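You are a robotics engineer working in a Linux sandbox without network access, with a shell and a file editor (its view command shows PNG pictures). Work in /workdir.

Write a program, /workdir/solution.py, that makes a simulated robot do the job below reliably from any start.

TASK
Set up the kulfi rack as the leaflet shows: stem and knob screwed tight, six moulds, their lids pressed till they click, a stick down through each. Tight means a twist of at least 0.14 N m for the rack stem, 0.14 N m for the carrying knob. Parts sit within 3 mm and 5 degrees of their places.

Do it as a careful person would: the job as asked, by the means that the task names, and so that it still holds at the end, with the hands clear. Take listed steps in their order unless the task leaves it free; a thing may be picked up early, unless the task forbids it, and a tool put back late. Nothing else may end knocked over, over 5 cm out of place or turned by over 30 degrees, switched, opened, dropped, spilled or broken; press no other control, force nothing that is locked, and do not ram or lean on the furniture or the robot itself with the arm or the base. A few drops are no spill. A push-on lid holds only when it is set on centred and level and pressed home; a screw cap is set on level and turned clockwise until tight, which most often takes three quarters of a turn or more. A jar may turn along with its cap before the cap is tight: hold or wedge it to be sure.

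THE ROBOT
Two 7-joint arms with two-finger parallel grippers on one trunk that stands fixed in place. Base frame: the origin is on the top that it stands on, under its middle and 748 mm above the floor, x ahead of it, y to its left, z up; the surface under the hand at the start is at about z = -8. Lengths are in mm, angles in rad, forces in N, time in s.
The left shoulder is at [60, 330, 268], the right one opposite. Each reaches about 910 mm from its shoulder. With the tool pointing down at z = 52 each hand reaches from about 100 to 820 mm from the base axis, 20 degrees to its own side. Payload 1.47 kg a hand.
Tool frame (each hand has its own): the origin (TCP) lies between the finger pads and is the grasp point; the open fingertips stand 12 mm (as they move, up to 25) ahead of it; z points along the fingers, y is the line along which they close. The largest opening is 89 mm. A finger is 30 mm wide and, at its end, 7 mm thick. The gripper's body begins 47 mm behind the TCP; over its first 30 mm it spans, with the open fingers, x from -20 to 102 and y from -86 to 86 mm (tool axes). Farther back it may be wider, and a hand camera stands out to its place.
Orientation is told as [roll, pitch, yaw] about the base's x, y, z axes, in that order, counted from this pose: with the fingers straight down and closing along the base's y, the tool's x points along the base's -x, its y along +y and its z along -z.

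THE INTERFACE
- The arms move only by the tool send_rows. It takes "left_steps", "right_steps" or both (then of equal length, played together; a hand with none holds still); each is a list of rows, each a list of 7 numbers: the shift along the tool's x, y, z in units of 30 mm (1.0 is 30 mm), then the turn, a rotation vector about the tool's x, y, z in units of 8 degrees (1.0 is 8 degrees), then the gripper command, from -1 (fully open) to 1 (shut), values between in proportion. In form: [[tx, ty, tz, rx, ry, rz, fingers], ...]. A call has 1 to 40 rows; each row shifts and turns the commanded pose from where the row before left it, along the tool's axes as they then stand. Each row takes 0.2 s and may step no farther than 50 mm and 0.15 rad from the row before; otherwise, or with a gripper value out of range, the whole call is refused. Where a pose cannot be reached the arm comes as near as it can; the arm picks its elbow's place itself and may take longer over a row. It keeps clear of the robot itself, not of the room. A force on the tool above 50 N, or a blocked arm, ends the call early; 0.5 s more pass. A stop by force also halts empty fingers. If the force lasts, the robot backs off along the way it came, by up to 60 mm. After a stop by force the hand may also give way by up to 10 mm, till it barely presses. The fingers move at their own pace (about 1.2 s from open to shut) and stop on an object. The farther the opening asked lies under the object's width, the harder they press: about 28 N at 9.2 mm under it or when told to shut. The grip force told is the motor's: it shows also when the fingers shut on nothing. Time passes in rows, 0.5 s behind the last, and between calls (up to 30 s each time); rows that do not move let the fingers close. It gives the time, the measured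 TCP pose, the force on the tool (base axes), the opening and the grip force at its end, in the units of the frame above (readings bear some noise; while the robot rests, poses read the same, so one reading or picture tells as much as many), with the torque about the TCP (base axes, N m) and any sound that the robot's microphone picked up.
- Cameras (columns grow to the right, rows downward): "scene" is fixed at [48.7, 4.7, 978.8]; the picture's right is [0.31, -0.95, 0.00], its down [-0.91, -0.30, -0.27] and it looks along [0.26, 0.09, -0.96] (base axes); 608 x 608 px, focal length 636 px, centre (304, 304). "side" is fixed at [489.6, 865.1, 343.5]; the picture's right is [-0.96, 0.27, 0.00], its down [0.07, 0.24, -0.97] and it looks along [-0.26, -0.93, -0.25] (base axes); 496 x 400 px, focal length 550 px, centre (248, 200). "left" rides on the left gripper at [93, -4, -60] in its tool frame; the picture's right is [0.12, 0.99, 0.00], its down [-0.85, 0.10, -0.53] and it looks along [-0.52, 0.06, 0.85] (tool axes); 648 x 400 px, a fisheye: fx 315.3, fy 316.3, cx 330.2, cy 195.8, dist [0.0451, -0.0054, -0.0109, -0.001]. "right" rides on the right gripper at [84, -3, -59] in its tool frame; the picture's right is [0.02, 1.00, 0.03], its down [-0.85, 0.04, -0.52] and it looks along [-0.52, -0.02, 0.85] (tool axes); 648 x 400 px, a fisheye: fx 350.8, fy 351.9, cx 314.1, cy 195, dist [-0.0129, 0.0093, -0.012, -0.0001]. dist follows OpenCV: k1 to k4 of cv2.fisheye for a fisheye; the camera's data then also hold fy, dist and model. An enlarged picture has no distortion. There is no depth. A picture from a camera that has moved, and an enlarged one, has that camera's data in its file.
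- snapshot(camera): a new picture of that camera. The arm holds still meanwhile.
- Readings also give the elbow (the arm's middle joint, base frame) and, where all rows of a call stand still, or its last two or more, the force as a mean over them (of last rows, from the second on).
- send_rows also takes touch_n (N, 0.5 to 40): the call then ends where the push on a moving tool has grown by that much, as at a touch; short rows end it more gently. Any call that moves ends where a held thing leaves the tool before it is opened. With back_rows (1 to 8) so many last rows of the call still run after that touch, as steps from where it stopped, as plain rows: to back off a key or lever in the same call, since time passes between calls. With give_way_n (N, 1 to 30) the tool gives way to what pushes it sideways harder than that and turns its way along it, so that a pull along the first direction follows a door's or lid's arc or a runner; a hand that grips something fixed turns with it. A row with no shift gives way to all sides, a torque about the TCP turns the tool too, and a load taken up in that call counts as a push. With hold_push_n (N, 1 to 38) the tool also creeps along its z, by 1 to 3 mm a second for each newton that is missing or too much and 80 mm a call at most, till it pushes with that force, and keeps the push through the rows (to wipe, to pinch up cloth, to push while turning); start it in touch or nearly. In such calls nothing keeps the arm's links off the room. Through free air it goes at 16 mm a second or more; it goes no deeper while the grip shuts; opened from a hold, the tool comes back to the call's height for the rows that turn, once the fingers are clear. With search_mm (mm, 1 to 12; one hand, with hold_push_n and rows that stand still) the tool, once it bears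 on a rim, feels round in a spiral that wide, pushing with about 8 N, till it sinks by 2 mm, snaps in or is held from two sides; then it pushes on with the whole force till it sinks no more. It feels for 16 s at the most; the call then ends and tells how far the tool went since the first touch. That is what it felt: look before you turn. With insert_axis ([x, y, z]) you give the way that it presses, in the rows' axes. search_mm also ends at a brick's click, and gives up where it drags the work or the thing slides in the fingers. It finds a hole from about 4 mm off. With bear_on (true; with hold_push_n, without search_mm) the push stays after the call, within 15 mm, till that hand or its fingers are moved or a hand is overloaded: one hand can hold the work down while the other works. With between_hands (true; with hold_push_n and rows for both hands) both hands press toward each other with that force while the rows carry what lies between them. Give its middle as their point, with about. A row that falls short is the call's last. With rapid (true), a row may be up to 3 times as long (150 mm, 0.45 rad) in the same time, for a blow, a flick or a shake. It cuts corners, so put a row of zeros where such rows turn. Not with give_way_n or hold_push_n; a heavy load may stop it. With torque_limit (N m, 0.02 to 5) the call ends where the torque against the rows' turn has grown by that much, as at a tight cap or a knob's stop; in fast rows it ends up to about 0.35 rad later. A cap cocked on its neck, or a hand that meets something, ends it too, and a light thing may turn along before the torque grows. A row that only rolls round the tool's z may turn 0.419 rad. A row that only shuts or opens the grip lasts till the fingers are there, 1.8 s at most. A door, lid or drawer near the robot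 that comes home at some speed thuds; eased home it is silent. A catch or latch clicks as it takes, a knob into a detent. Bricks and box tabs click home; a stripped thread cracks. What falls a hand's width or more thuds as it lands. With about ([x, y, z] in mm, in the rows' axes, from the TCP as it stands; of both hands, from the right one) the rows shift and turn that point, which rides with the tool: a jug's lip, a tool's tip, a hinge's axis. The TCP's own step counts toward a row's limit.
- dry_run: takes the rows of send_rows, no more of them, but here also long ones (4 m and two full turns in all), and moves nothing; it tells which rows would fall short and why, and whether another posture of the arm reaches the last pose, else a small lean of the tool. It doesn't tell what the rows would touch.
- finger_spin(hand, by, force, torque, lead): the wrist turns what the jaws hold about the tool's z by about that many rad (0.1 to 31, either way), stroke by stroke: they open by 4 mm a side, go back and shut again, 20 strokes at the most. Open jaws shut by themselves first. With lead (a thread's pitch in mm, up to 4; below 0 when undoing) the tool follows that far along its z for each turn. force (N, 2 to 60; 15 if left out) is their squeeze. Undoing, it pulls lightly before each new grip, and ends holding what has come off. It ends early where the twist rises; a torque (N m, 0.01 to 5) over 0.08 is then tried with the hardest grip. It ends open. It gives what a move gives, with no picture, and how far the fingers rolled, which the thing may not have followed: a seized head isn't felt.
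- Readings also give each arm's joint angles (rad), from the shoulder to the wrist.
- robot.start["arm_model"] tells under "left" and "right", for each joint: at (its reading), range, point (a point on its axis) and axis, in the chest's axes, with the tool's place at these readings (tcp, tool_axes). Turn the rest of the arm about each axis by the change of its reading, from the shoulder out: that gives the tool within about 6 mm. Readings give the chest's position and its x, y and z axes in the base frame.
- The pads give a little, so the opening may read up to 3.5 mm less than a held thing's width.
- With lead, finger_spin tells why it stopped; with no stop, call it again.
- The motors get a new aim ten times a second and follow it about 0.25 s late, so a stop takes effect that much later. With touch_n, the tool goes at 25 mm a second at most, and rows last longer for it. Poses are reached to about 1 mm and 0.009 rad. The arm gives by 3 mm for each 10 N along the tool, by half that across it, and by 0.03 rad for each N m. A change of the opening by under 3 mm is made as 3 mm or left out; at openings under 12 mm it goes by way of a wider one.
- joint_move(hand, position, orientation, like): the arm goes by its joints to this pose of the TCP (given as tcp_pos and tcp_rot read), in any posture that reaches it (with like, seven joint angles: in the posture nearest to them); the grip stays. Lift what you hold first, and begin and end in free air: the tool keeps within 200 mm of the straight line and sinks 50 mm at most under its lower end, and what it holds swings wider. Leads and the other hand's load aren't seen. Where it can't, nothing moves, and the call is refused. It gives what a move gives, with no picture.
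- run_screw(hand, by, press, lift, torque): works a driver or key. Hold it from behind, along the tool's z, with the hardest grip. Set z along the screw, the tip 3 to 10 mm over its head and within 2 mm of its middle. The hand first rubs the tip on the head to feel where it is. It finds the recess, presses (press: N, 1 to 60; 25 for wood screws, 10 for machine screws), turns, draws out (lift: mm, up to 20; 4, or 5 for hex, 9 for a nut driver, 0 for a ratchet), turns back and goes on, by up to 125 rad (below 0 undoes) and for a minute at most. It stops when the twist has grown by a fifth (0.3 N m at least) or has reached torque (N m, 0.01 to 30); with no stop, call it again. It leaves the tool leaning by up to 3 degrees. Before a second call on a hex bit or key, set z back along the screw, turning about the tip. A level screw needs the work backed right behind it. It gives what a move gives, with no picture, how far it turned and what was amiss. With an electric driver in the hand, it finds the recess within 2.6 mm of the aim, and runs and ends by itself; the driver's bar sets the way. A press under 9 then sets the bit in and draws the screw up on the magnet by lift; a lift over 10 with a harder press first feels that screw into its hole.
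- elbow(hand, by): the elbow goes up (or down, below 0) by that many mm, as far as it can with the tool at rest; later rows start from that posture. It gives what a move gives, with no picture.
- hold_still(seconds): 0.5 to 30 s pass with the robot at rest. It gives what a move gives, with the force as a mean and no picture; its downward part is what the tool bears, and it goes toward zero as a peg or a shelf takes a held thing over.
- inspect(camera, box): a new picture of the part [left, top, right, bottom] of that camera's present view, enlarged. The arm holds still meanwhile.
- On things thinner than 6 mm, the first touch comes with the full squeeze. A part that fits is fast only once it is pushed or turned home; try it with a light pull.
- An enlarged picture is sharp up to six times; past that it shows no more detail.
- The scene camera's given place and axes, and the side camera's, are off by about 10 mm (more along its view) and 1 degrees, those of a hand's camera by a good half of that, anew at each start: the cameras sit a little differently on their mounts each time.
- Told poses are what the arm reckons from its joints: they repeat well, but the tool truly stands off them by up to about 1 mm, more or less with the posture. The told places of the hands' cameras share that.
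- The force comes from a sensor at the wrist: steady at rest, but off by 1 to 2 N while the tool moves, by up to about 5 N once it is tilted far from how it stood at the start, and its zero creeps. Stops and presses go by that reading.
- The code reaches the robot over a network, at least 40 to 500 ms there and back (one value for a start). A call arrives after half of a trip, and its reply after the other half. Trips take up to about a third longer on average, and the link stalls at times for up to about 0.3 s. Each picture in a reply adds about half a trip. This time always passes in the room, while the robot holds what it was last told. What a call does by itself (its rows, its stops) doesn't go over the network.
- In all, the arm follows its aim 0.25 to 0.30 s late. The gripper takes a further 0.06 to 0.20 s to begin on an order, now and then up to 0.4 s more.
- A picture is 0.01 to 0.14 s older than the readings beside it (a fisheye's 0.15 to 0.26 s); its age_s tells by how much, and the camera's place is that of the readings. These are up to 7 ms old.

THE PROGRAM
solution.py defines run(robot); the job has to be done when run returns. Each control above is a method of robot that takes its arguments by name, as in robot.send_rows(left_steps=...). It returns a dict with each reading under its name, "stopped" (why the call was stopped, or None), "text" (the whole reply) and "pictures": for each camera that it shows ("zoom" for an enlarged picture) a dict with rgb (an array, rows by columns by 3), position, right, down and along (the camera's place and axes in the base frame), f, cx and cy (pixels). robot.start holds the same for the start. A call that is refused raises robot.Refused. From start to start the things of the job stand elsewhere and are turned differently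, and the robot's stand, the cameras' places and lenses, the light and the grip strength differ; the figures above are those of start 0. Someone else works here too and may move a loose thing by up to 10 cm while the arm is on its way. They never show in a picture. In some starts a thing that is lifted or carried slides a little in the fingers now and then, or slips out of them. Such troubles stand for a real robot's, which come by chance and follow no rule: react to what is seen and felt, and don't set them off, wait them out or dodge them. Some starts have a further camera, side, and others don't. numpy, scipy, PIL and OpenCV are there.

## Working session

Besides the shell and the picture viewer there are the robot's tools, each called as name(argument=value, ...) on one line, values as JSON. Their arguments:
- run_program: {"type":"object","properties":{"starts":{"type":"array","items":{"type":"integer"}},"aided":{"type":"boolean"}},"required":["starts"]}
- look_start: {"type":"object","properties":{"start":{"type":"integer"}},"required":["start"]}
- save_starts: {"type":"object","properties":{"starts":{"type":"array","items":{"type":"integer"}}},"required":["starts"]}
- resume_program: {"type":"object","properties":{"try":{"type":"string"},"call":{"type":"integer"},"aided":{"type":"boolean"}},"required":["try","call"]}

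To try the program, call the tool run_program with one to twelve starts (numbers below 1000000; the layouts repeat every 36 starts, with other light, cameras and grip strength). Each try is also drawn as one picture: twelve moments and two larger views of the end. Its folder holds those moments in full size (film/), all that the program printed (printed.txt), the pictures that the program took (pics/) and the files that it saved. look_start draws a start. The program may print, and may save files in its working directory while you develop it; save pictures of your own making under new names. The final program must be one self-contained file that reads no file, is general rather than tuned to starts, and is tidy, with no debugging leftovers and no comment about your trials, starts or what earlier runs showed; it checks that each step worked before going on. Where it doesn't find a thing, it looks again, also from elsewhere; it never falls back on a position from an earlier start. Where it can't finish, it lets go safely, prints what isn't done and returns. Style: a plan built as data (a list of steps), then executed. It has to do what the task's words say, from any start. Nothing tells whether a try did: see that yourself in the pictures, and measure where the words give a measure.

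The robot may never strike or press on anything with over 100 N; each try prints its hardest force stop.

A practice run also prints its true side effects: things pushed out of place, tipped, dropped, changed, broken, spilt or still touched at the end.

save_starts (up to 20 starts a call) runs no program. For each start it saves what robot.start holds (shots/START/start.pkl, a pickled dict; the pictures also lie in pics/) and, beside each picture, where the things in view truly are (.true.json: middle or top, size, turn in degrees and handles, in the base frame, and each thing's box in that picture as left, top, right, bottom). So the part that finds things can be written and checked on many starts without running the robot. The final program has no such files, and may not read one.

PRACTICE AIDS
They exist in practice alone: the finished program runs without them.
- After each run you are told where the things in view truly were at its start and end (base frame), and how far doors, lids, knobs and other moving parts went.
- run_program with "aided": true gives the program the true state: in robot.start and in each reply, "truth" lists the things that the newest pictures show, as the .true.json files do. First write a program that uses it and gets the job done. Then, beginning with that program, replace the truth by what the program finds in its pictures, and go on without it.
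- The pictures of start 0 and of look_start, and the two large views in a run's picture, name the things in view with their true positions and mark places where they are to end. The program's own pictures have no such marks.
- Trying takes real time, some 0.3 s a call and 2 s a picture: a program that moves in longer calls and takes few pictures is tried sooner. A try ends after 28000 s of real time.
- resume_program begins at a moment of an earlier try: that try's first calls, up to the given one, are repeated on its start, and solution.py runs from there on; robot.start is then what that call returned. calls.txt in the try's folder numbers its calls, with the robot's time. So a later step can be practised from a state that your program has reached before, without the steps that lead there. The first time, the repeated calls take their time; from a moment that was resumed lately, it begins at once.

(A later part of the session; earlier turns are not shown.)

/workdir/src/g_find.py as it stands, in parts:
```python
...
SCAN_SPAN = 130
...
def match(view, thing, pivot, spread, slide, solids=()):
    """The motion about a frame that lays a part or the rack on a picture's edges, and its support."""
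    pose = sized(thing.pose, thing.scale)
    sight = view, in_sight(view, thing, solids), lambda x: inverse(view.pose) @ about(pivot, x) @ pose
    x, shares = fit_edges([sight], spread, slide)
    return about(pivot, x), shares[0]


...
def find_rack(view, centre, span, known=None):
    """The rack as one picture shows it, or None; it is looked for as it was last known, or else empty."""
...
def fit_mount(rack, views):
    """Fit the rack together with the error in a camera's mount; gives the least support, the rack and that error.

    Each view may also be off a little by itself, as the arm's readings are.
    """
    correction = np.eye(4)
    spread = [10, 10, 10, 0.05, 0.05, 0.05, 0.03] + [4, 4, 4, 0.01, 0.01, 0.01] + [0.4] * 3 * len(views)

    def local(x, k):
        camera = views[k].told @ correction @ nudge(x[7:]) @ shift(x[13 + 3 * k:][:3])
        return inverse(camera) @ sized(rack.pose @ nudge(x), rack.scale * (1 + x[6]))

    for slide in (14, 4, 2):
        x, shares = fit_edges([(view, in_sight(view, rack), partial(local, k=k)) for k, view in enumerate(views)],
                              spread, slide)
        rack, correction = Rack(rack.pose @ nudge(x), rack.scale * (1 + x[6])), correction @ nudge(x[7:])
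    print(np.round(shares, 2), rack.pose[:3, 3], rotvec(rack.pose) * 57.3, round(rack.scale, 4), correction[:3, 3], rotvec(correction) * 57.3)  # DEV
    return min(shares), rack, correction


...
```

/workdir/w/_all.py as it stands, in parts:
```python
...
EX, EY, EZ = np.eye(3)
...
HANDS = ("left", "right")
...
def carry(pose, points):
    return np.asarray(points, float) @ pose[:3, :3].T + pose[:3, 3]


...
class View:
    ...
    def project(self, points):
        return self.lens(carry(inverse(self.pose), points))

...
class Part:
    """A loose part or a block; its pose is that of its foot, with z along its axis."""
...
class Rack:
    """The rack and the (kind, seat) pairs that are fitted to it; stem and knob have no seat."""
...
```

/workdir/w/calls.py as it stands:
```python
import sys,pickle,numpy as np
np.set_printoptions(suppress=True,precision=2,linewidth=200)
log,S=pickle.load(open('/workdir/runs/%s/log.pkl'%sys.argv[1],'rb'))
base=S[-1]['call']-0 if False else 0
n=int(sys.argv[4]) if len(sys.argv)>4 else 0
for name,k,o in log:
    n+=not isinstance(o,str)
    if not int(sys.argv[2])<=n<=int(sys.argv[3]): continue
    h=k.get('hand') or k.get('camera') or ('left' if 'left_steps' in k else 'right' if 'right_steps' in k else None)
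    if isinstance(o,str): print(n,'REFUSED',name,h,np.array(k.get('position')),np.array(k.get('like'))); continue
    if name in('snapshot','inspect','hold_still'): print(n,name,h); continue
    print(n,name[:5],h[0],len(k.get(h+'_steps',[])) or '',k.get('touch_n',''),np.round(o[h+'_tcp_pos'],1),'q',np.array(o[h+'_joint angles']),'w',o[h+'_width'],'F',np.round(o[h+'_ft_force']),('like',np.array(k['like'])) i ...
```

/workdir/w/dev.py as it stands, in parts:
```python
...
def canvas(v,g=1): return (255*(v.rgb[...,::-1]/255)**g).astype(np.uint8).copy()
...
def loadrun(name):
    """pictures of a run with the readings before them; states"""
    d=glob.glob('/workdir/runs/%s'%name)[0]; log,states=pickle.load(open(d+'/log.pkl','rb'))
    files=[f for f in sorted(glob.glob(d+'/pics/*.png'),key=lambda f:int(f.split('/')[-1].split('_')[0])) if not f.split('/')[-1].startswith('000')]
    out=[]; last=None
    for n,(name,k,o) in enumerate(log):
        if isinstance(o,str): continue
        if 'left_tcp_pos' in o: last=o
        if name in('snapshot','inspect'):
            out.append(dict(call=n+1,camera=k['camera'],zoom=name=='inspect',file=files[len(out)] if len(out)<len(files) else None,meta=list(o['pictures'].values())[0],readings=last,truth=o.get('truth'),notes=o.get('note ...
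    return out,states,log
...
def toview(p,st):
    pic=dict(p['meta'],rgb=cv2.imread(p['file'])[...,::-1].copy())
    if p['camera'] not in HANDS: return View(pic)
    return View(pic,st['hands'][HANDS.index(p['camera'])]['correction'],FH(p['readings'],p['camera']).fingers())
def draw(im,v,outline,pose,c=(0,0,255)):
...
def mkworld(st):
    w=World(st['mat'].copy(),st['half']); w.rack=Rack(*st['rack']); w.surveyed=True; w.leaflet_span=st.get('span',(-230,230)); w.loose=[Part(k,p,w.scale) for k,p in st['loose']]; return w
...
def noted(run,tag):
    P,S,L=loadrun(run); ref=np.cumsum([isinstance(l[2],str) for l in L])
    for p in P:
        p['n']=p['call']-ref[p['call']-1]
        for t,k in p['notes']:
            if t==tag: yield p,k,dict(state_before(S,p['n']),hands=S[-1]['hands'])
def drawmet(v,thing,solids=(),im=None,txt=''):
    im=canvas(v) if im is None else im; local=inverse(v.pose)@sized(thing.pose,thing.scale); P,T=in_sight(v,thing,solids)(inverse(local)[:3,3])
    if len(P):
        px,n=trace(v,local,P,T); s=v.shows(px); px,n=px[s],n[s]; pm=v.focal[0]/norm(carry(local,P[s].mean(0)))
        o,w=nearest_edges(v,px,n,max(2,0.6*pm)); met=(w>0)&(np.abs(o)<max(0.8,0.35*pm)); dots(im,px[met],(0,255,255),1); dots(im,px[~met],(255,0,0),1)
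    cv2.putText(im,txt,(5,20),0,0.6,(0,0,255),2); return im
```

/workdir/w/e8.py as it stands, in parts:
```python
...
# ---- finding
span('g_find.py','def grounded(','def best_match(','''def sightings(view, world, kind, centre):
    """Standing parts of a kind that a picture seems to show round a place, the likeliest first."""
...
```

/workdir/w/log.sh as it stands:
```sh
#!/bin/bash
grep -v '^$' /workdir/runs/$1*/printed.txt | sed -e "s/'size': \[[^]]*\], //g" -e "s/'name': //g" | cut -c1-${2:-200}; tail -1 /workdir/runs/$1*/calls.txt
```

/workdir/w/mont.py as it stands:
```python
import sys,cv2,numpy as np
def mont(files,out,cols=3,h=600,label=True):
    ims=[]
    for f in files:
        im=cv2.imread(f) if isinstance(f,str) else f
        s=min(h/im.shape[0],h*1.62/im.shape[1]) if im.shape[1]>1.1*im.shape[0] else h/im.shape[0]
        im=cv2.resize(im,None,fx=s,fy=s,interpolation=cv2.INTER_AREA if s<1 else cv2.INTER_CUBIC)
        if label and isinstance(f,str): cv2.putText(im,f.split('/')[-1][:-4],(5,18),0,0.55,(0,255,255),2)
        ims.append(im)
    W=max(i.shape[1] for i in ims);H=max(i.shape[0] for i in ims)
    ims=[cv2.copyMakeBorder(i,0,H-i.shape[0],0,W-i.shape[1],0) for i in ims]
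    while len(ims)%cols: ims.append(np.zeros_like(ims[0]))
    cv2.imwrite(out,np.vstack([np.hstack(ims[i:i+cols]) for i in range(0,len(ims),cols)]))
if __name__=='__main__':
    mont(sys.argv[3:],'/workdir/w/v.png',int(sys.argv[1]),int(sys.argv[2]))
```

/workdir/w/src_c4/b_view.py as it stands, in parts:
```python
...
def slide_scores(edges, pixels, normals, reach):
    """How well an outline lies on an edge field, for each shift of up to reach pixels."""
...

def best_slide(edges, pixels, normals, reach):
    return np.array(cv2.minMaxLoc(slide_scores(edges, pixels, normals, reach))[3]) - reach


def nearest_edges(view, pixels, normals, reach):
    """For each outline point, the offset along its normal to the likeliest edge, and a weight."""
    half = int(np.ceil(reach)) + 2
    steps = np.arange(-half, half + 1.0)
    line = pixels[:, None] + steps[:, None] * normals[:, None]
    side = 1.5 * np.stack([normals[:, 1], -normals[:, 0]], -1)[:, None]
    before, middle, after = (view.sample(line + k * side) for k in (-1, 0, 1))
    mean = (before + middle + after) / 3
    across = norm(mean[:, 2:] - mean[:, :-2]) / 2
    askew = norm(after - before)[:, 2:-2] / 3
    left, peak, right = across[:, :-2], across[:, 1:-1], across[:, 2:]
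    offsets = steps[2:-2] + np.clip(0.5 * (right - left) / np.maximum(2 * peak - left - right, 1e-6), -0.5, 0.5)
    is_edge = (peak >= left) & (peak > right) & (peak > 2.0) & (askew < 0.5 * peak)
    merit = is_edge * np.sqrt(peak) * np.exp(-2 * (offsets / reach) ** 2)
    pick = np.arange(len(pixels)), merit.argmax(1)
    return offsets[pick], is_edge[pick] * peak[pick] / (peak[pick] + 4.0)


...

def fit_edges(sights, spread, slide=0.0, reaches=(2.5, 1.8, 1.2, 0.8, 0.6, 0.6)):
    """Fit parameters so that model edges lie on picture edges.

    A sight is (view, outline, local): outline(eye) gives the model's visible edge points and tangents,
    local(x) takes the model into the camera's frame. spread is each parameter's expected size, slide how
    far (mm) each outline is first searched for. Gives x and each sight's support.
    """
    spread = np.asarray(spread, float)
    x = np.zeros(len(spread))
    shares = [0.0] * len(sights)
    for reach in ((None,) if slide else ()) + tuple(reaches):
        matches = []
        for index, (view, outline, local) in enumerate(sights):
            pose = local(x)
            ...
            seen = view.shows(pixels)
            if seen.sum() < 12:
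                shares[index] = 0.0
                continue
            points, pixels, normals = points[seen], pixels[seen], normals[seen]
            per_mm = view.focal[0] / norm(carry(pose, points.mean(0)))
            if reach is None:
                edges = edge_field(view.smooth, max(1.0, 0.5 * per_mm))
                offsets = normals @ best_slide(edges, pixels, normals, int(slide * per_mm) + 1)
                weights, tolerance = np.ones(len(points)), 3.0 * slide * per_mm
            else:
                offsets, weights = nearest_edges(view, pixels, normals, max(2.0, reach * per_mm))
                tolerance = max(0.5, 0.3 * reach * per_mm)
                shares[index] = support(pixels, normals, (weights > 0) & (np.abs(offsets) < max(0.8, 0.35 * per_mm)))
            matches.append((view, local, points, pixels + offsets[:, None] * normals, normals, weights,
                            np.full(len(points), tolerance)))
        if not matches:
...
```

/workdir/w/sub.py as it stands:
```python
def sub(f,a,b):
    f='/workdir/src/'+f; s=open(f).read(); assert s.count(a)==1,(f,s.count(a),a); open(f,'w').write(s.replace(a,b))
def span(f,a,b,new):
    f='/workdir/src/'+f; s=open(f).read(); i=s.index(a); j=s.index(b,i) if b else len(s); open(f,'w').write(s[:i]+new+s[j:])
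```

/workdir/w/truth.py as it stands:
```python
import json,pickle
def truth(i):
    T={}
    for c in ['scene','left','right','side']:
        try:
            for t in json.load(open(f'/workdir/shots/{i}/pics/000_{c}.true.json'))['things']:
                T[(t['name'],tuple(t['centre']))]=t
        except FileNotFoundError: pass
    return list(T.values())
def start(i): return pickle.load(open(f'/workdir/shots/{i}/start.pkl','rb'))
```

```bash
cd /workdir/w && cp -r ../src src_c5 && cat > e13.py <<'E'
from sub import *
span('b_view.py','def best_slide','def nearest_edges','''def best_slide(edges, pixels, normals, reach, zooms):
    """How each point of an outline moves when it is zoomed and shifted to lie best on an edge field."""
    growths = [(zoom - 1) * (pixels - pixels.mean(0)) for zoom in zooms]
    scores = np.array([slide_scores(edges, pixels + growth, normals, reach) for growth in growths])
    k, row, column = np.unravel_index(scores.argmax(), scores.shape)
    return growths[k] + (column - reach, row - reach)


''')
sub('b_view.py','def fit_edges(sights, spread, slide=0.0, reaches=','def fit_edges(sights, spread, slide=0.0, zooms=(1,), reaches=')
sub('b_view.py',"far (mm) each outline is first searched for. Gives","far (mm) each outline is first searched for, in each of the zooms. Gives")
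sub('b_view.py',"offsets = normals @ best_slide(edges, pixels, normals, int(slide * per_mm) + 1)","offsets = np.sum(normals * best_slide(edges, pixels, normals, int(slide * per_mm) + 1, zooms), 1)")
sub('g_find.py',"[4, 4, 4, 0.01, 0.01, 0.01]","[4, 4, 7, 0.01, 0.01, 0.01]")
sub('g_find.py','''    for slide in (14, 4, 2):
''','''    for slide, zooms in ((22, np.linspace(0.86, 1.14, 21)), (5, np.linspace(0.96, 1.04, 7)), (2, (1,))):
''')
sub('g_find.py','''                              spread, slide)
        rack, corr''','''                              spread, slide, zooms)
        rack, corr''')
E
python e13.py; cat > t27.py <<'E'
from dev import *
import time
for d in sorted(glob.glob('/workdir/runs/'+sys.argv[1])):
    P,S,L=loadrun(d.split('/')[-1]); st0=S[1]
    for hand in HANDS:
        W=[p for p in P if p['camera']==hand]
        i=[k for k,p in enumerate(W) if p['zoom']][0]
        V=[toview(p,st0) for p in W[i:i+4]]
        known=Rack(*S[2]['rack'])
        rack=find_rack(toview(W[i-1],st0),carry(known.pose,EZ*35),SCAN_SPAN,None if hand=='left' else known)
        t=time.time(); print(d[-11:],hand[0],end=' '); fit_mount(rack,V); print('      t %.1f'%(time.time()-t),S[-1]['hands'][HANDS.index(hand)]['correction'][:3,3])
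E
export OMP_NUM_THREADS=1; (python t27.py '020*' > a.txt &  python t27.py '019*' > b.txt; wait); cat a.txt b.txt | paste - - | cut -c1-220
```

```text
020_start40 l [0.79 0.79 0.87 0.85] [294.55  21.06   1.71] [ 0.23  0.04 39.08] 1.0701 [-6.    7.68  0.69] [ 0.29  0.49 -0.22]	      t 7.1 [-6.    7.67  0.69]
020_start40 r [0.81 0.79 0.76 0.8 ] [294.91  20.91   0.37] [ 0.16  0.04 39.12] 1.0734 [  8.05  -0.29 -16.32] [ 0.7   0.05 -0.35]	      t 6.1 [0. 0. 0.]
020_start43 l [0.75 0.78 0.84 0.84] [ 248.15 -112.67    5.31] [-0.07 -0.01 52.7 ] 0.9629 [-5.62  0.57  2.35] [-0.41 -0.06  0.22]	      t 5.5 [-5.57  0.58  2.31]
020_start43 r [0.82 0.82 0.77 0.83] [ 247.32 -112.61    6.16] [-0.07 -0.04 52.75] 0.9603 [ 6.75 -2.68  4.24] [ 0.69 -0.31 -0.32]	      t 5.8 [ 6.75 -2.68  4.23]
020_start47 l [0.75 0.78 0.85 0.83] [212.66  -9.25   2.31] [ 0.02 -0.   32.09] 0.9229 [-8.45  3.31  1.54] [0.38 0.08 0.16]	      t 4.7 [-8.45  3.31  1.54]
020_start47 r [0.76 0.71 0.73 0.83] [212.33  -9.06   1.75] [-0.02  0.02 31.86] 0.9237 [-2.14 -6.44 -6.47] [-0.72  0.54  0.23]	      t 5.2 [-2.12 -6.5  -6.29]
020_start48 l [0.79 0.78 0.87 0.86] [ 241.17 -173.41    1.89] [ 0.03  0.04 47.37] 1.0729 [-3.6   1.51  0.91] [ 0.17 -0.56  0.1 ]	      t 6.7 [-3.6   1.51  0.91]
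020_start48 r [0.78 0.79 0.74 0.78] [ 242.07 -172.91    0.31] [ 0.09  0.02 47.35] 1.074 [ 0.54  0.34 -1.07] [0.19 0.35 0.41]	      t 6.0 [ 0.54  0.34 -1.06]
020_start50 l [0.79 0.8  0.87 0.86] [287.93 -35.47   4.5 ] [ 0.01  0.04 55.52] 1.0153 [1.12 3.56 4.11] [-0.39  0.34  0.11]	      t 5.3 [1.12 3.56 4.1 ]
020_start50 r [0.84 0.82 0.83 0.87] [287.69 -35.6    5.29] [-0.02  0.07 55.41] 1.0152 [-1.07  2.55  7.54] [-0.11 -0.84 -0.3 ]	      t 5.8 [-0.94  2.72  6.75]
020_start59 l [0.8  0.8  0.88 0.86] [275.6  -44.04  -0.71] [-0.06  0.12 52.89] 1.0578 [-3.8   0.52  1.58] [-0.46  0.18  0.24]	      t 6.8 [-3.76  0.5   1.63]
020_start59 r [0.83 0.81 0.83 0.85] [277.26 -43.12   1.6 ] [ 0.01 -0.05 53.14] 1.0563 [ 4.1  -0.24  0.23] [ 0.3   0.2  -0.35]	      t 6.5 [ 4.1  -0.24  0.23]
020_start62 l [0.77 0.78 0.89 0.86] [321.22  48.74   0.71] [ 0.29  0.14 26.28] 0.9428 [-1.7   2.82 -7.13] [-0.01  0.46 -0.51]	      t 4.7 [-1.7   2.82 -7.11]
020_start62 r [0.83 0.79 0.79 0.87] [323.21  47.9   -1.5 ] [ 0.04  0.03 26.23] 0.9412 [-3.7   0.59  1.98] [-0.48  0.21 -0.18]	      t 5.6 [-3.7   0.6   1.98]
020_start63 l [0.8  0.75 0.87 0.83] [183.89  95.6    3.14] [ 0.06  0.07 27.92] 0.9487 [-2.83 -2.37  8.32] [ 0.04 -0.38 -0.15]	      t 5.6 [-2.83 -2.36  8.3 ]
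020_start63 r [0.81 0.76 0.79 0.86] [183.94  95.52   2.37] [ 0.02  0.08 27.86] 0.9495 [ 1.1  -0.25  8.86] [-0.1  -0.41  0.44]	      t 5.1 [ 1.04 -0.19  8.66]
020_start66 l [0.79 0.73 0.88 0.84] [305.63 -52.3   -0.19] [ 0.06 -0.05 24.14] 0.9762 [-2.1   0.8  -0.78] [-0.13  0.45  0.43]	      t 5.6 [-2.1   0.8  -0.78]
020_start66 r [0.82 0.76 0.8  0.86] [305.61 -51.95  -1.51] [ 0.08  0.01 24.07] 0.9746 [-0.95  0.23 -9.2 ] [ 0.2  -0.86  0.03]	      t 5.7 [-0.94  0.16 -9.  ]
020_start68 l [0.79 0.79 0.86 0.84] [226.54  12.48  -1.07] [-0.01 -0.06 22.01] 0.9456 [-3.32 -1.62 -2.06] [0.45 0.3  0.43]	      t 5.4 [-3.32 -1.63 -2.03]
020_start68 r [0.81 0.76 0.74 0.85] [227.53  12.02  -0.02] [-0.03 -0.11 21.97] 0.9449 [-4.24  3.16 -7.15] [ 0.83 -0.88 -0.66]	      t 5.6 [-4.3   3.14 -7.08]
020_start87 l [0.76 0.75 0.85 0.82] [200.21  57.58  -1.08] [-1.53 -3.63 28.66] 0.9891 [-5.28 -5.48 -5.93] [-0.32  0.78 -0.13]	      t 6.1 [-5.28 -5.52 -5.8 ]
020_start87 r [0.8  0.74 0.75 0.8 ] [200.05  57.72  -2.38] [-1.56 -3.64 28.79] 0.9903 [-0.97 -1.66 -3.63] [-0.02 -0.02 -0.15]	      t 5.6 [-1.   -1.69 -3.54]
020_start90 l [0.69 0.72 0.82 0.81] [206.96  94.38  -2.9 ] [-0.83 -4.13 20.63] 0.9869 [-1.25 -1.72 -1.05] [0.19 0.01 0.01]	      t 4.9 [-1.15 -1.84 -0.66]
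020_start90 r [0.86 0.78 0.77 0.84] [207.32  93.21  -4.46] [-0.99 -4.12 20.44] 0.9875 [-1.23  2.64 -1.31] [-0.32  0.31 -0.11]	      t 5.3 [-1.23  2.63 -1.26]
/019_start0 l [0.8  0.81 0.85 0.86] [255.36  92.12  -1.8 ] [ 0.06  0.08 11.17] 0.9662 [-0.9  -3.14 -0.06] [ 0.61  0.44 -0.5 ]	      t 5.2 [-0.9  -3.14 -0.06]
/019_start0 r [0.81 0.8  0.8  0.86] [254.81  92.93  -1.59] [ 0.11  0.06 11.29] 0.9653 [-3.47  0.93  6.84] [0.48 0.02 0.15]	      t 5.3 [-3.47  0.94  6.83]
/019_start1 l [0.8  0.78 0.87 0.86] [296.82  24.76   1.8 ] [-0.06 -0.02 44.64] 1.0054 [-4.73 -0.34 -6.6 ] [-0.72  0.05 -0.05]	      t 6.3 [-4.73 -0.34 -6.59]
/019_start1 r [0.81 0.78 0.75 0.8 ] [297.15  24.56   2.77] [-0.08 -0.02 44.7 ] 1.0067 [ 4.12 -6.51 -3.77] [-0.07  0.19 -0.01]	      t 6.5 [ 4.1  -6.54 -3.69]
019_start11 l [0.75 0.75 0.85 0.85] [213.13 -10.22   2.57] [-0.12 -0.07 31.78] 0.9242 [-1.21 -1.64  5.79] [0.15 0.15 0.07]	      t 5.3 [-1.21 -1.63  5.78]
019_start11 r [0.78 0.77 0.79 0.84] [211.2   -8.98   1.76] [-0.04  0.13 31.8 ] 0.9259 [-2.04  1.18  0.93] [0.17 0.14 0.85]	      t 6.0 [-2.04  1.18  0.93]
019_start15 l [0.71 0.77 0.83 0.81] [200.96  57.66  -2.44] [-1.59 -3.62 28.8 ] 0.9903 [-6.05 -1.25  2.09] [0.34 0.11 0.17]	      t 6.1 [-6.09 -1.25  2.1 ]
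019_start15 r [0.72 0.73 0.74 0.78] [199.72  57.85  -1.9 ] [-1.56 -3.61 28.73] 0.9889 [ 2.53 -8.78  0.09] [ 0.35 -0.25 -0.47]	      t 5.9 [ 2.6  -8.8   0.14]
019_start18 l [0.71 0.74 0.85 0.82] [206.99  93.62  -3.13] [-0.98 -4.2  20.42] 0.9869 [ 1.98 -1.42 -4.03] [ 0.08  0.1  -0.29]	      t 4.7 [ 1.99 -1.44 -3.97]
019_start18 r [0.43 0.37 0.32 0.42] [205.34  93.52  -5.76] [-0.56 -1.11 21.  ] 0.9771 [ 1.46 -5.69  6.08] [-0.51  0.63 -0.48]	      t 5.5 [ 1.49 -3.91  2.76]
/019_start2 l [0.79 0.79 0.88 0.86] [329.89  67.65  -0.97] [-0.05  0.04 26.5 ] 0.9604 [-3.61  6.63 -5.56] [-0.04  0.26 -0.32]	      t 4.8 [-3.61  6.62 -5.54]
/019_start2 r [0.82 0.8  0.81 0.87] [330.16  67.85  -0.65] [-0.07  0.03 26.58] 0.9601 [-2.5  -6.66  4.37] [-0.18 -0.53  0.04]	      t 4.8 [-2.5  -6.66  4.36]
019_start26 l [0.78 0.79 0.88 0.87] [323.26  48.25  -1.69] [ 0.06 -0.   26.24] 0.9425 [ 0.54 -0.87  1.44] [ 0.03  0.79 -0.23]	      t 4.5 [ 0.51 -0.93  1.59]
019_start26 r [0.81 0.76 0.82 0.86] [323.11  48.45  -0.08] [-0.01 -0.   26.27] 0.9424 [-0.66 -3.75  0.5 ] [0.14 0.31 0.01]	      t 5.4 [-0.66 -3.75  0.49]
/019_start3 l [0.72 0.78 0.83 0.82] [254.14 -40.01   1.43] [-0.07 -0.07  9.  ] 0.953 [ 3.82  3.22 -3.7 ] [-0.2  -0.46 -0.83]	      t 5.2 [ 3.82  3.22 -3.69]
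/019_start3 r [0.84 0.77 0.77 0.82] [254.32 -39.57   0.39] [ 0.   -0.16  8.91] 0.9526 [-2.13 -5.05  5.79] [0.5  0.67 0.05]	      t 6.0 [-2.13 -5.04  5.78]
019_start30 l [0.79 0.78 0.89 0.87] [305.84 -51.96  -1.05] [ 0.03  0.06 24.28] 0.9754 [-0.79 -1.99  9.19] [ 0.13 -0.14  0.46]	      t 5.3 [-0.79 -1.98  9.18]
019_start30 r [0.79 0.76 0.81 0.85] [305.88 -52.07  -0.85] [ 0.01  0.02 24.17] 0.9768 [-2.49 -2.65 -4.5 ] [-0.29  0.9  -0.21]	      t 5.2 [-2.49 -2.65 -4.49]
019_start32 l [0.77 0.77 0.85 0.84] [226.08  13.08  -0.52] [ 0.16 -0.03 21.99] 0.9458 [ 2.14 -0.62 -0.81] [-0.4  -0.17  0.3 ]	      t 5.0 [ 2.11 -0.62 -0.8 ]
019_start32 r [0.81 0.78 0.76 0.85] [226.3   12.59  -1.54] [ 0.05 -0.03 21.96] 0.9457 [ 3.17  1.04 -5.72] [-0.06  0.27 -0.39]	      t 5.2 [ 3.17  1.04 -5.71]
/019_start4 l [0.78 0.77 0.85 0.86] [295.47  20.14   2.14] [-0.07 -0.05 38.82] 1.074 [-5.04  1.8  -1.66] [ 0.07 -0.41  0.42]	      t 6.5 [-5.04  1.8  -1.66]
/019_start4 r [0.85 0.8  0.81 0.87] [295.13  20.57   2.04] [-0.02  0.01 38.96] 1.0707 [-2.36 -0.68  6.8 ] [-0.13 -0.35  0.68]	      t 6.8 [-2.36 -0.67  6.78]
/019_start7 l [0.79 0.81 0.87 0.86] [ 247.29 -112.97    4.61] [-0.07  0.04 52.83] 0.9603 [-1.37  0.17  4.06] [-0.56 -0.39  0.25]	      t 5.9 [-1.31  0.17  4.05]
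/019_start7 r [0.8  0.79 0.71 0.78] [ 247.31 -113.33    6.  ] [-0.03  0.06 52.58] 0.9607 [-3.51 -2.99  4.27] [0.58 0.57 0.25]	      t 5.6 [-3.51 -2.99  4.26]
```

```bash
cd /workdir/w && ./log.sh 020_start43 170 | sed -n '/find the parts/,$p' | head -60; python calls.py 020_start43 92 112
```

```text
== [find the parts] call 94 sim 137 real 725 cpu 181
  pick right [ 508.  -183.   110.3] lean 0.26 open 39
   examine stem [ 511.3 -183.6   63.2] tilt 0.2 moved [0.4 0.6 0.5] share 0.79 True
  #103 t=179.8 send_rows ['stopped in row 5 (right hand): the held thing left the tool; the commanded pose is now the measured one']
set the stem on: stopped in row 5 (right hand): the held thing left the tool; the commanded pose is now the measured one
   examine stem [ 246.4 -115.3  115. ] tilt 1.9 moved [-1.9 -1.4  6.9] share 0.27 False
survey [ 510.7 -184.    26.2] None right ['stem']
survey [ 510.7 -184.    26.2] 0.0 right ['stem']
survey [ 510.7 -184.    26.2] 1.5707963267948966 right ['stem']
survey [ 510.7 -184.    26.2] 3.141592653589793 right ['stem']
survey [ 510.7 -184.    26.2] 4.71238898038469 right ['stem']
survey [ 469.  -136.9   26.2] None right ['stem']
survey [ 512.  -311.7   26.2] None right ['stem']
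survey [ 303.9 -177.6   26.2] None right ['stem']
survey [ 347.  -352.4   26.2] None right ['stem']
survey [425.9  37.9  26.2] None right ['stem']
survey [260.8  -2.8  26.2] None right ['stem']
survey [ 148.6 -215.9   26.2] None right ['stem']
survey [ 191.6 -390.7   26.2] None right ['stem']
survey [382.8 212.6  26.2] None right ['stem']
survey [105.5 -41.1  26.2] None right ['stem']
survey [217.7 171.9  26.2] None right ['stem']
survey [ 62.4 133.6  26.2] None right ['stem']
  #164 t=324.3 send_rows ["right hand out of reach, approached as far as the arm can: row 6 (row 6: the arm would meet the robot's body; short by 15.0 mm and 0.0 rad)"]
  #165 t=325.1 send_rows ["right hand out of reach, approached as far as the arm can: row 1 (row 1: the arm would meet the robot's body; short by 28.0 mm and 0.0 rad)"]
  #166 t=325.9 send_rows ["right hand out of reach, approached as far as the arm can: row 1 (row 1: the arm would meet the robot's body; short by 28.0 mm and 0.0 rad)"]
  #168 t=328.3 send_rows ["right hand out of reach, approached as far as the arm can: row 1 (row 1: the arm would meet the robot's body; short by 15.0 mm and 0.0 rad)"]
  #169 t=329.1 send_rows ["right hand out of reach, approached as far as the arm can: row 1 (row 1: the arm would meet the robot's body; short by 28.0 mm and 0.0 rad)"]
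  #170 t=329.9 send_rows ["right hand out of reach, approached as far as the arm can: row 1 (row 1: the arm would meet the robot's body; short by 28.0 mm and 0.0 rad)"]
  #172 t=332.3 send_rows ["right hand out of reach, approached as far as the arm can: row 1 (row 1: the arm would meet the robot's body; short by 15.0 mm and 0.0 rad)"]
  #173 t=333.1 send_rows ["right hand out of reach, approached as far as the arm can: row 1 (row 1: the arm would meet the robot's body; short by 28.0 mm and 0.0 rad)"]
  #174 t=333.8 send_rows ["right hand out of reach, approached as far as the arm can: row 1 (row 1: the arm would meet the robot's body; short by 28.0 mm and 0.0 rad)"]
survey [-49.7 -38.2  26.2] None right ['stem']
survey [  12.5 -290.6   26.2] None right ['stem']
survey [ 280.7 -585.    26.2] None right ['stem']
survey [ 513.8 -527.6   26.2] None right ['stem']
survey [ 701.  -368.1   26.2] None right ['stem']
survey [523.9 350.4  26.2] None left ['stem']
survey [284.  404.6  26.2] None left ['stem']
survey [ 51.  347.1  26.2] None left ['stem']
survey [ 469.  -136.9   26.2] None left ['stem']
survey [ 512.  -311.7   26.2] None right ['stem']
survey [ 303.9 -177.6   26.2] None right ['stem']
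survey [ 347.  -352.4   26.2] None right ['stem']
survey [425.9  37.9  26.2] None right ['stem']
survey [260.8  -2.8  26.2] None right ['stem']
survey [ 148.6 -215.9   26.2] None right ['stem']
survey [ 191.6 -390.7   26.2] None right ['stem']
survey [382.8 212.6  26.2] None right ['stem']
survey [105.5 -41.1  26.2] None right ['stem']
survey [217.7 171.9  26.2] None right ['stem']
survey [ 62.4 133.6  26.2] None right ['stem']
set the stem on: no stem was found
   examine stem [ 248.3 -112.7  106. ] tilt 1.1 moved [ 0.1 -0.1 -2.1] share 0.30 False
survey [ 469.  -136.9   26.2] None right ['stem']
survey [ 512.  -311.7   26.2] None right ['stem']
survey [ 347.  -352.4   26.2] None right ['stem']
survey [ 191.6 -390.7   26.2] None right ['stem']
survey [ 148.6 -215.9   26.2] None right ['stem']
survey [ 303.9 -177.6   26.2] None right ['stem']
92 joint r   [142.4 -27.7 270.2] q [ 1.16 -0.42 -0.06  2.32  0.27  1.43 -2.36] w 88.8 F [-1. -0. -0.]  
93 hold_still None
94 snapshot right
95 joint r   [ 507.9 -182.9  210.2] q [ 1.06 -0.12 -0.66  2.26 -0.35  0.82 -2.13] w 88.8 F [ 1. -0. -0.]  
96 send_ r 1  [ 507.8 -183.   210.1] q [ 1.06 -0.12 -0.65  2.26 -0.35  0.82 -2.13] w 38.8 F [ 1. -0. -0.]  
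97 send_ r 1  [ 508.1 -183.2  170.7] q [ 1.04 -0.05 -0.67  2.32 -0.33  0.69 -2.15] w 38.8 F [ 1. -0.  0.]  
98 hold_still None
99 inspect right
100 send_ r 1  [ 508.  -182.4  149.8] q [ 1.04  0.01 -0.67  2.33 -0.29  0.65 -2.16] w 38.8 F [ 0.  0. -0.]  
101 send_ r 10 5.0 [ 509.2 -182.1  110.7] q [ 1.01  0.11 -0.65  2.38 -0.24  0.5  -2.18] w 38.8 F [ 1. -0.  0.]  
102 send_ r 1  [ 509.  -182.1  111.2] q [ 1.01  0.1  -0.65  2.38 -0.24  0.5  -2.18] w 24.8 F [ 1. -0. -0.]  
103 send_ r 5  [ 508.3 -182.6  190.6] q [ 1.01 -0.08 -0.63  2.29 -0.34  0.76 -2.14] w 0.0 F [ 1. -0. -0.]  stopped in row 5 (right hand): the held thing left the tool;
104 hold_still None
105 joint r   [ 254.9 -106.6  304.7] q [ 0.84 -0.58  0.02  2.34 -0.01  1.44 -0.1 ] w 0.0 F [ 0. -0. -0.]  
106 hold_still None
107 inspect right
108 joint r   [ 477.7 -198.3  269.9] q [ 0.79 -0.41 -0.45  2.4  -0.27  0.79  0.07] w 0.0 F [ 1.  0. -0.]  
109 hold_still None
110 snapshot right
111 joint r   [ 573.1 -186.3  264.3] q [ 0.27  0.24  0.01  1.63 -0.01  1.33  0.18] w 0.0 F [-0. -0. -0.]  
112 hold_still None
```

```bash
cd /workdir/w && cat > t28.py <<'E'
from dev import *
P,S,L=loadrun('020_start43'); st=S[-1]
W=[p for p in P if 108<=p['call']<=125 and not p['zoom']]
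print([ (p['call'],[ (t['name'],t.get('middle'),t.get('size'),t.get('turn')) for t in p['truth'] if 'stem' in t['name']]) for p in W[:1]], W[0]['truth'][:1])
c=np.array([547,-225,32.])
ims=[]
for p in W:
    v=toview(p,st); x,y=v.project(c).astype(int); im=canvas(v); im=cv2.copyMakeBorder(im,120,120,120,120,0); ims.append(im[y:y+240,x:x+240])
mont(ims,'m0.png',3,480)
E
python t28.py
```

```text
[(110, [('rack stem', None, [25.0, 25.0, 108.0], None)])] [{'name': 'mould rack', 'centre': [247.0, -113.0, 36.0], 'size': [173.0, 173.0, 62.0], 'yaw': 53.0, 'tilt': 0, 'foot_top_z': [5.0, 67.0]}]
```

View /workdir/w/m0.png

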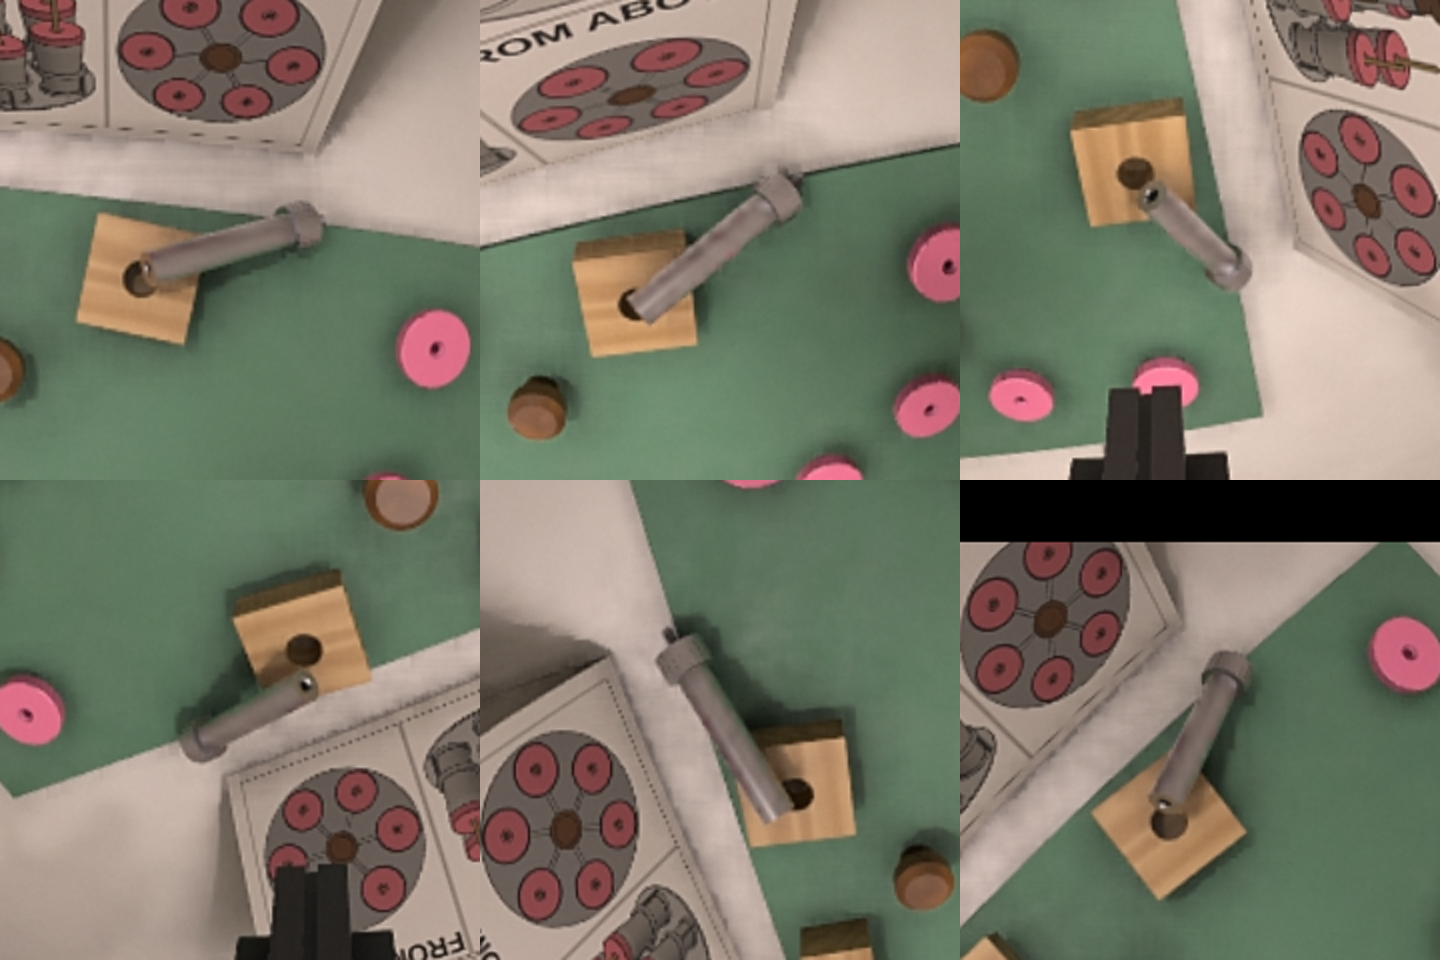

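```bash
cd /workdir/w && ./log.sh 020_start62 150 | sed -n '/put stick 1 in\]/,$p' | head -64
```

```text
== [put stick 1 in] call 618 sim 1173 real 2231 cpu 405
  pick left [526.1  70.  127.3] lean 0.00 open 18
   examine stick [529.2  71.9  62.8] tilt 3.2 moved [ 6.1  3.5 -0.2] share 0.48 True
   rack [324.8  54.8   1.1] [ 0.3  0.1 25.8] share 0.49
   held foot [ 1.1 -1.2 -0.5] turn 1.0 share 0.35
   host [ 0.1 -0.2 -0. ] share 0.78
   rests at 18.7 [-0.8  0.7  0.4]
   rests at 17.8 [-1.1  0.8  0.3]
put stick 2 in: the stick stuck 18 mm over its place
   rack [324.7  55.4   1.4] [ 0.3  0.1 26.2] share 0.46
   held foot [-0.4 -0.9  0.2] turn 0.2 share 0.46
   host [-0.3  0.7  0. ] share 0.76
   rests at 63.2 [-0.6  0.3  0.4]
   rests at -1.9 [-0.3  0.2  0.7]
   examine stick [327.4 114.7  70.4] tilt 1.5 moved [-3.2 -1.  -0. ] share 0.42 False
put stick 2 in: the stick isn't seen in its place
   examine stick [329.9 112.7  70.4] tilt 3.0 moved [ 1.3 -5.3 -0.2] share 0.40 False
survey [329.4 114.6  18.5] None left ['stick']
survey [329.4 114.6  18.5] 0.0 left ['stick']
survey [329.4 114.6  18.5] 1.5707963267948966 left ['stick']
survey [329.4 114.6  18.5] 3.141592653589793 left ['stick']
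survey [329.4 114.6  18.5] 4.71238898038469 left ['stick']
survey [329.8 159.1  18.5] None left ['stick']
survey [300.7 -18.5  18.5] None left ['stick']
survey [497.6 131.6  18.5] None left ['stick']
survey [172.  185.   18.5] None left ['stick']
survey [468.5 -46.   18.5] None left ['stick']
survey [142.8   7.3  18.5] None left ['stick']
survey [359.  336.7  18.5] None left ['stick']
survey [526.7 309.2  18.5] None left ['stick']
survey [201.1 362.6  18.5] None left ['stick']
survey [ 271.6 -196.2   18.5] None left ['stick']
survey [ 439.4 -223.7   18.5] None left ['stick']
survey [ 113.7 -170.3   18.5] None left ['stick']
   fallen stick [ 199.7 -308.9   -7.3] [-1.   0.2  0. ] score 0.14 True
   fallen stick [ 200.  -309.1   -7.3] [ 1.  -0.2  0. ] score 0.13 False
   fallen stick [ 260.9 -318.6   -7.3] [-1.   0.2  0. ] score 0.13 False
   fallen stick [ 237.2 -314.8   -7.3] [ 1.  -0.2  0. ] score 0.13 False
   fallen stick [222.2 182.5  -7.3] [-0.2 -1.   0. ] score 0.11 True
   fallen stick [232.9 248.7  -7.3] [-0.2 -1.   0. ] score 0.10 True
  pick left [530.4 111.6 127.2] lean 0.13 open 18
   examine stick [529.8 113.   62.9] tilt 3.0 moved [-4.8  0.3 -0.2] share 0.32 False
   examine stick block [530.7 135.2  11.3] tilt 0.1 moved [-3.4  0.5  0.4] share 0.48 False
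survey [531.5 113.1  18.5] None left ['stick block', 'stick']
   examine stick block [530.6 135.9  12.1] tilt 0.0 moved [-0.4  0.3  0.1] share 0.51 False
   examine stick block [545.2 133.5  11.2] tilt 0.0 moved [-0.3  0.2 -0.1] share 0.37 False
   examine stick block [522.9  76.   11.8] tilt 0.1 moved [-0.3  1.3  0.1] share 0.37 False
survey [531.5 113.1  18.5] 0.0 left ['stick block', 'stick']
   examine stick block [530.3 135.6  14.3] tilt 0.3 moved [-0.3 -0.2  0.3] share 0.77 True
put stick 2 in: the stick isn't where it was
  pick left [519.5  28.3 130.3] lean 0.26 open 18
   examine stick [516.6  27.7  66.3] tilt 0.1 moved [ 0.4 -0.4  0. ] share 0.21 False
   examine stick block [531.1 135.6  13.3] tilt 0.3 moved [ 0.8  0.  -1. ] share 0.83 True
put stick 2 in: the stick isn't where it was
  pick left [521.5  71.1 130.8] lean 0.00 open 18
   examine stick [522.5  71.4  66.3] tilt 0.6 moved [ 1.6  0.6 -0. ] share 0.27 False
   examine stick block [531.4 136.   12.6] tilt 0.3 moved [ 0.3  0.4 -0.7] share 0.70 True
survey [521.8  71.1  18.5] None left ['stick']
survey [521.8  71.1  18.5] 0.0 left ['stick']
survey [521.8  71.1  18.5] 1.5707963267948966 left ['stick']
survey [521.8  71.1  18.5] 3.141592653589793 left ['stick']
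survey [521.8  71.1  18.5] 4.71238898038469 left ['stick']
   fallen stick [563.7  84.   -7.3] [-0.2 -1.   0. ] score 0.14 True
   fallen stick [560.   61.8  -7.3] [-0.2 -1.   0. ] score 0.14 False
```

```bash
cd /workdir/w && ./log.sh 020_start66 150 | sed -n '/put stick 4 in\]/,$p' | head -42; echo; ./log.sh 020_start90 150 | sed -n '/put mould 6 in\]/,$p' | head -22
```

```text
== [put stick 4 in] call 687 sim 1238 real 2413 cpu 487
  pick left [549.2  71.1 131.4] lean 0.00 open 18
   examine stick [546.8  73.3  65.1] tilt 3.8 moved [-5.5  5.  -0.2] share 0.68 True
  #696 t=1254.0 joint_move ['heard: thud', 'stopped (left hand): the held thing left the tool; the commanded pose is now the measured one']
put stick 5 in: stopped (left hand): the held thing left the tool; the commanded pose is now the measured one
   examine stick [ 313.2 -111.4   72.1] tilt 1.8 moved [ 3.9  0.  -0.1] share 0.29 False
survey [ 324.1 -106.3   18.4] None left ['stick']
survey [ 324.1 -106.3   18.4] 0.0 left ['stick']
survey [ 324.1 -106.3   18.4] 1.5707963267948966 left ['stick']
survey [ 324.1 -106.3   18.4] 3.141592653589793 left ['stick']
survey [ 324.1 -106.3   18.4] 4.71238898038469 left ['stick']
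   fallen stick [ 356.6 -144.4    0.6] [0.8 0.6 0. ] score 0.23 True
   fallen stick [ 356.5 -145.     0.6] [0.8 0.6 0. ] score 0.23 False
   fallen stick [ 335.9 -160.8    0.6] [0.8 0.6 0. ] score 0.12 False
   fallen stick [ 382.2 -124.6    0.6] [0.8 0.6 0. ] score 0.11 False
  pick left [564.7 112.3 131.3] lean 0.13 open 18
   examine stick [562.4 109.6  65. ] tilt 3.6 moved [-2.5 -7.7 -0.2] share 0.24 False
   examine stick block [526.6   7.   12.4] tilt 0.1 moved [-1.2 -0.3  1.1] share 0.47 False
survey [563.6 113.5  18.4] None left ['stick block', 'stick']
   examine stick block [526.8   6.7  13.2] tilt 0.0 moved [-0.2  0.2  0.5] share 0.52 False
   examine stick block [548.2   1.6  11.7] tilt 0.0 moved [-0.1  0.6  0. ] share 0.27 False
survey [563.6 113.5  18.4] 0.0 left ['stick block', 'stick']
   examine stick block [525.8   6.3  13.2] tilt 0.3 moved [-1.1 -0.8 -0.8] share 0.84 True
put stick 5 in: the stick isn't where it was
  pick left [ 491.3 -100.2  133.7] lean 0.13 open 18
   examine stick [491.5 -99.2  67.5] tilt 2.1 moved [ 3.6  1.5 -0.1] share 0.12 False
   examine stick block [526.6   7.1  13.4] tilt 0.3 moved [0.8 0.8 0.2] share 0.92 True
put stick 5 in: the stick isn't where it was
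  pick left [504.1 -56.9 133.6] lean 0.00 open 18
   examine stick [504.2 -54.7  67.3] tilt 2.7 moved [ 0.3  5.1 -0.1] share 0.23 False
   examine stick block [526.9   6.9  13.6] tilt 0.3 moved [ 0.2 -0.2  0.2] share 0.93 True
put stick 5 in: the stick isn't where it was
  pick left [518.4 -14.4 133.4] lean 0.00 open 18
   examine stick [516.8 -17.5  67.1] tilt 3.3 moved [-4.  -5.9 -0.2] share 0.27 False
   examine stick block [526.5   7.3  13.5] tilt 0.3 moved [-0.4  0.4 -0.1] share 0.90 True
put stick 5 in: the stick isn't where it was
  pick left [532.7  28.2 133.2] lean 0.00 open 18
   examine stick [532.7  27.4  67. ] tilt 0.2 moved [-0.1 -1.   0. ] share 0.21 False
   examine stick block [526.7   7.1  13.6] tilt 0.3 moved [ 0.2 -0.2  0.1] share 0.93 True
put stick 5 in: the stick isn't where it was
== [put the held part down] call 765 sim 1382 real 2611 cpu 545
== [take the hands clear] call 766 sim 1387 real 2614 cpu 545

== [put mould 6 in] call 395 sim 775 real 1625 cpu 290
  pick right [357.9 -27.6  26.8] lean 0.26 open 60
   examine lid [353.3 -25.8   5.4] tilt 0.1 moved [-0.1  0.1  0.1] share 0.85 True
   rack [289.9  90.7  -2.3] [ 0.1  0.6 20.7] share 0.53
   held foot [ 0.1 -0.1  0. ] turn 0.1 share 0.69
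   host [ 0.1  0.1 -0.2] share 0.77
   rests at 1.4 [-0.4  0.   0.8]
  #415 t=807.5 send_rows ['heard: snap']
   examine lid [349.5 113.5  82.7] tilt 0.0 moved [-0.4  0.4  0.3] share 0.88 True
== [set lid 1 on] call 419 sim 811 real 1686 cpu 297
click lid 1 home: the lid didn't click
click lid 1 home: the lid didn't click
  #437 t=843.0 send_rows ['stopped in row 2 (right hand): the held thing left the tool; the commanded pose is now the measured one']
click lid 1 home: stopped in row 2 (right hand): the held thing left the tool; the commanded pose is now the measured one
click lid 1 home: the lid didn't click
click lid 1 home: the lid didn't click
click lid 1 home: the lid didn't click
== [put the held part down] call 455 sim 876 real 1806 cpu 298
== [take the hands clear] call 456 sim 881 real 1810 cpu 299
Not done: click lid 1 home; set lid 2 on; click lid 2 home; set lid 3 on; click lid 3 home; set lid 4 on; click lid 4 home; set lid 5 on; click lid 5 
456 880.9 s joint_move
```

```bash
cd /workdir/w && python calls.py 020_start90 410 419 | cut -c1-170; cat > t29.py <<'E'
from dev import *
ims=[]
for run,lo,hi in (('020_start62',619,645),('020_start66',715,725)):
    items=sorted([(p['n'],t,p,k,st) for t in ('examine','held') for p,k,st in noted(run,t) if lo<=p['n']<=hi],key=lambda a:a[0])
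    for n,t,p,k,st in items:
        v=toview(p,st); w=mkworld(st)
        ims.append(drawmet(v,Part(k['part'][0],k['seen'],w.scale),txt='%s %d %s %.2f'%(run[-2:],n,t,k['share'])))
print(len(ims)); mont(ims[:6],'m0.png',3,600)
E
python t29.py
```

```text
410 inspect right
411 send_ r 3  [356. 111. 117.] q [0.8  0.39 0.1  1.85 0.26 1.   1.08] w 45.2 F [-0.  0.  0.]  
412 send_ r 1  [354.2 111.2 118.3] q [0.8  0.39 0.1  1.86 0.26 1.   1.08] w 45.2 F [-0.  0.  0.]  
413 send_ r 5 4.0 [354.9 112.  104.4] q [0.81 0.41 0.1  1.86 0.25 0.97 1.08] w 45.2 F [-0.  0.  1.]  stopped in row 5 (right hand): the force on the tool changed
414 send_ r 12 20 [356.  113.5 103.5] q [0.8  0.42 0.1  1.85 0.26 0.97 1.08] w 45.2 F [-2. -2. 15.]  
415 send_ r 1  [355.5 112.3 103. ] q [0.8  0.42 0.1  1.85 0.25 0.98 1.08] w 60.5 F [-0.  0. -0.]  
416 send_ r 4  [354.2 111.7 153.1] q [0.8  0.35 0.1  1.81 0.24 1.09 1.11] w 60.0 F [-0.  0. -0.]  
417 send_ r 1  [355.9 112.3 164.3] q [0.8  0.34 0.1  1.79 0.24 1.12 1.11] w 60.5 F [-0.  0. -0.]  
418 hold_still None
419 inspect right
5
```

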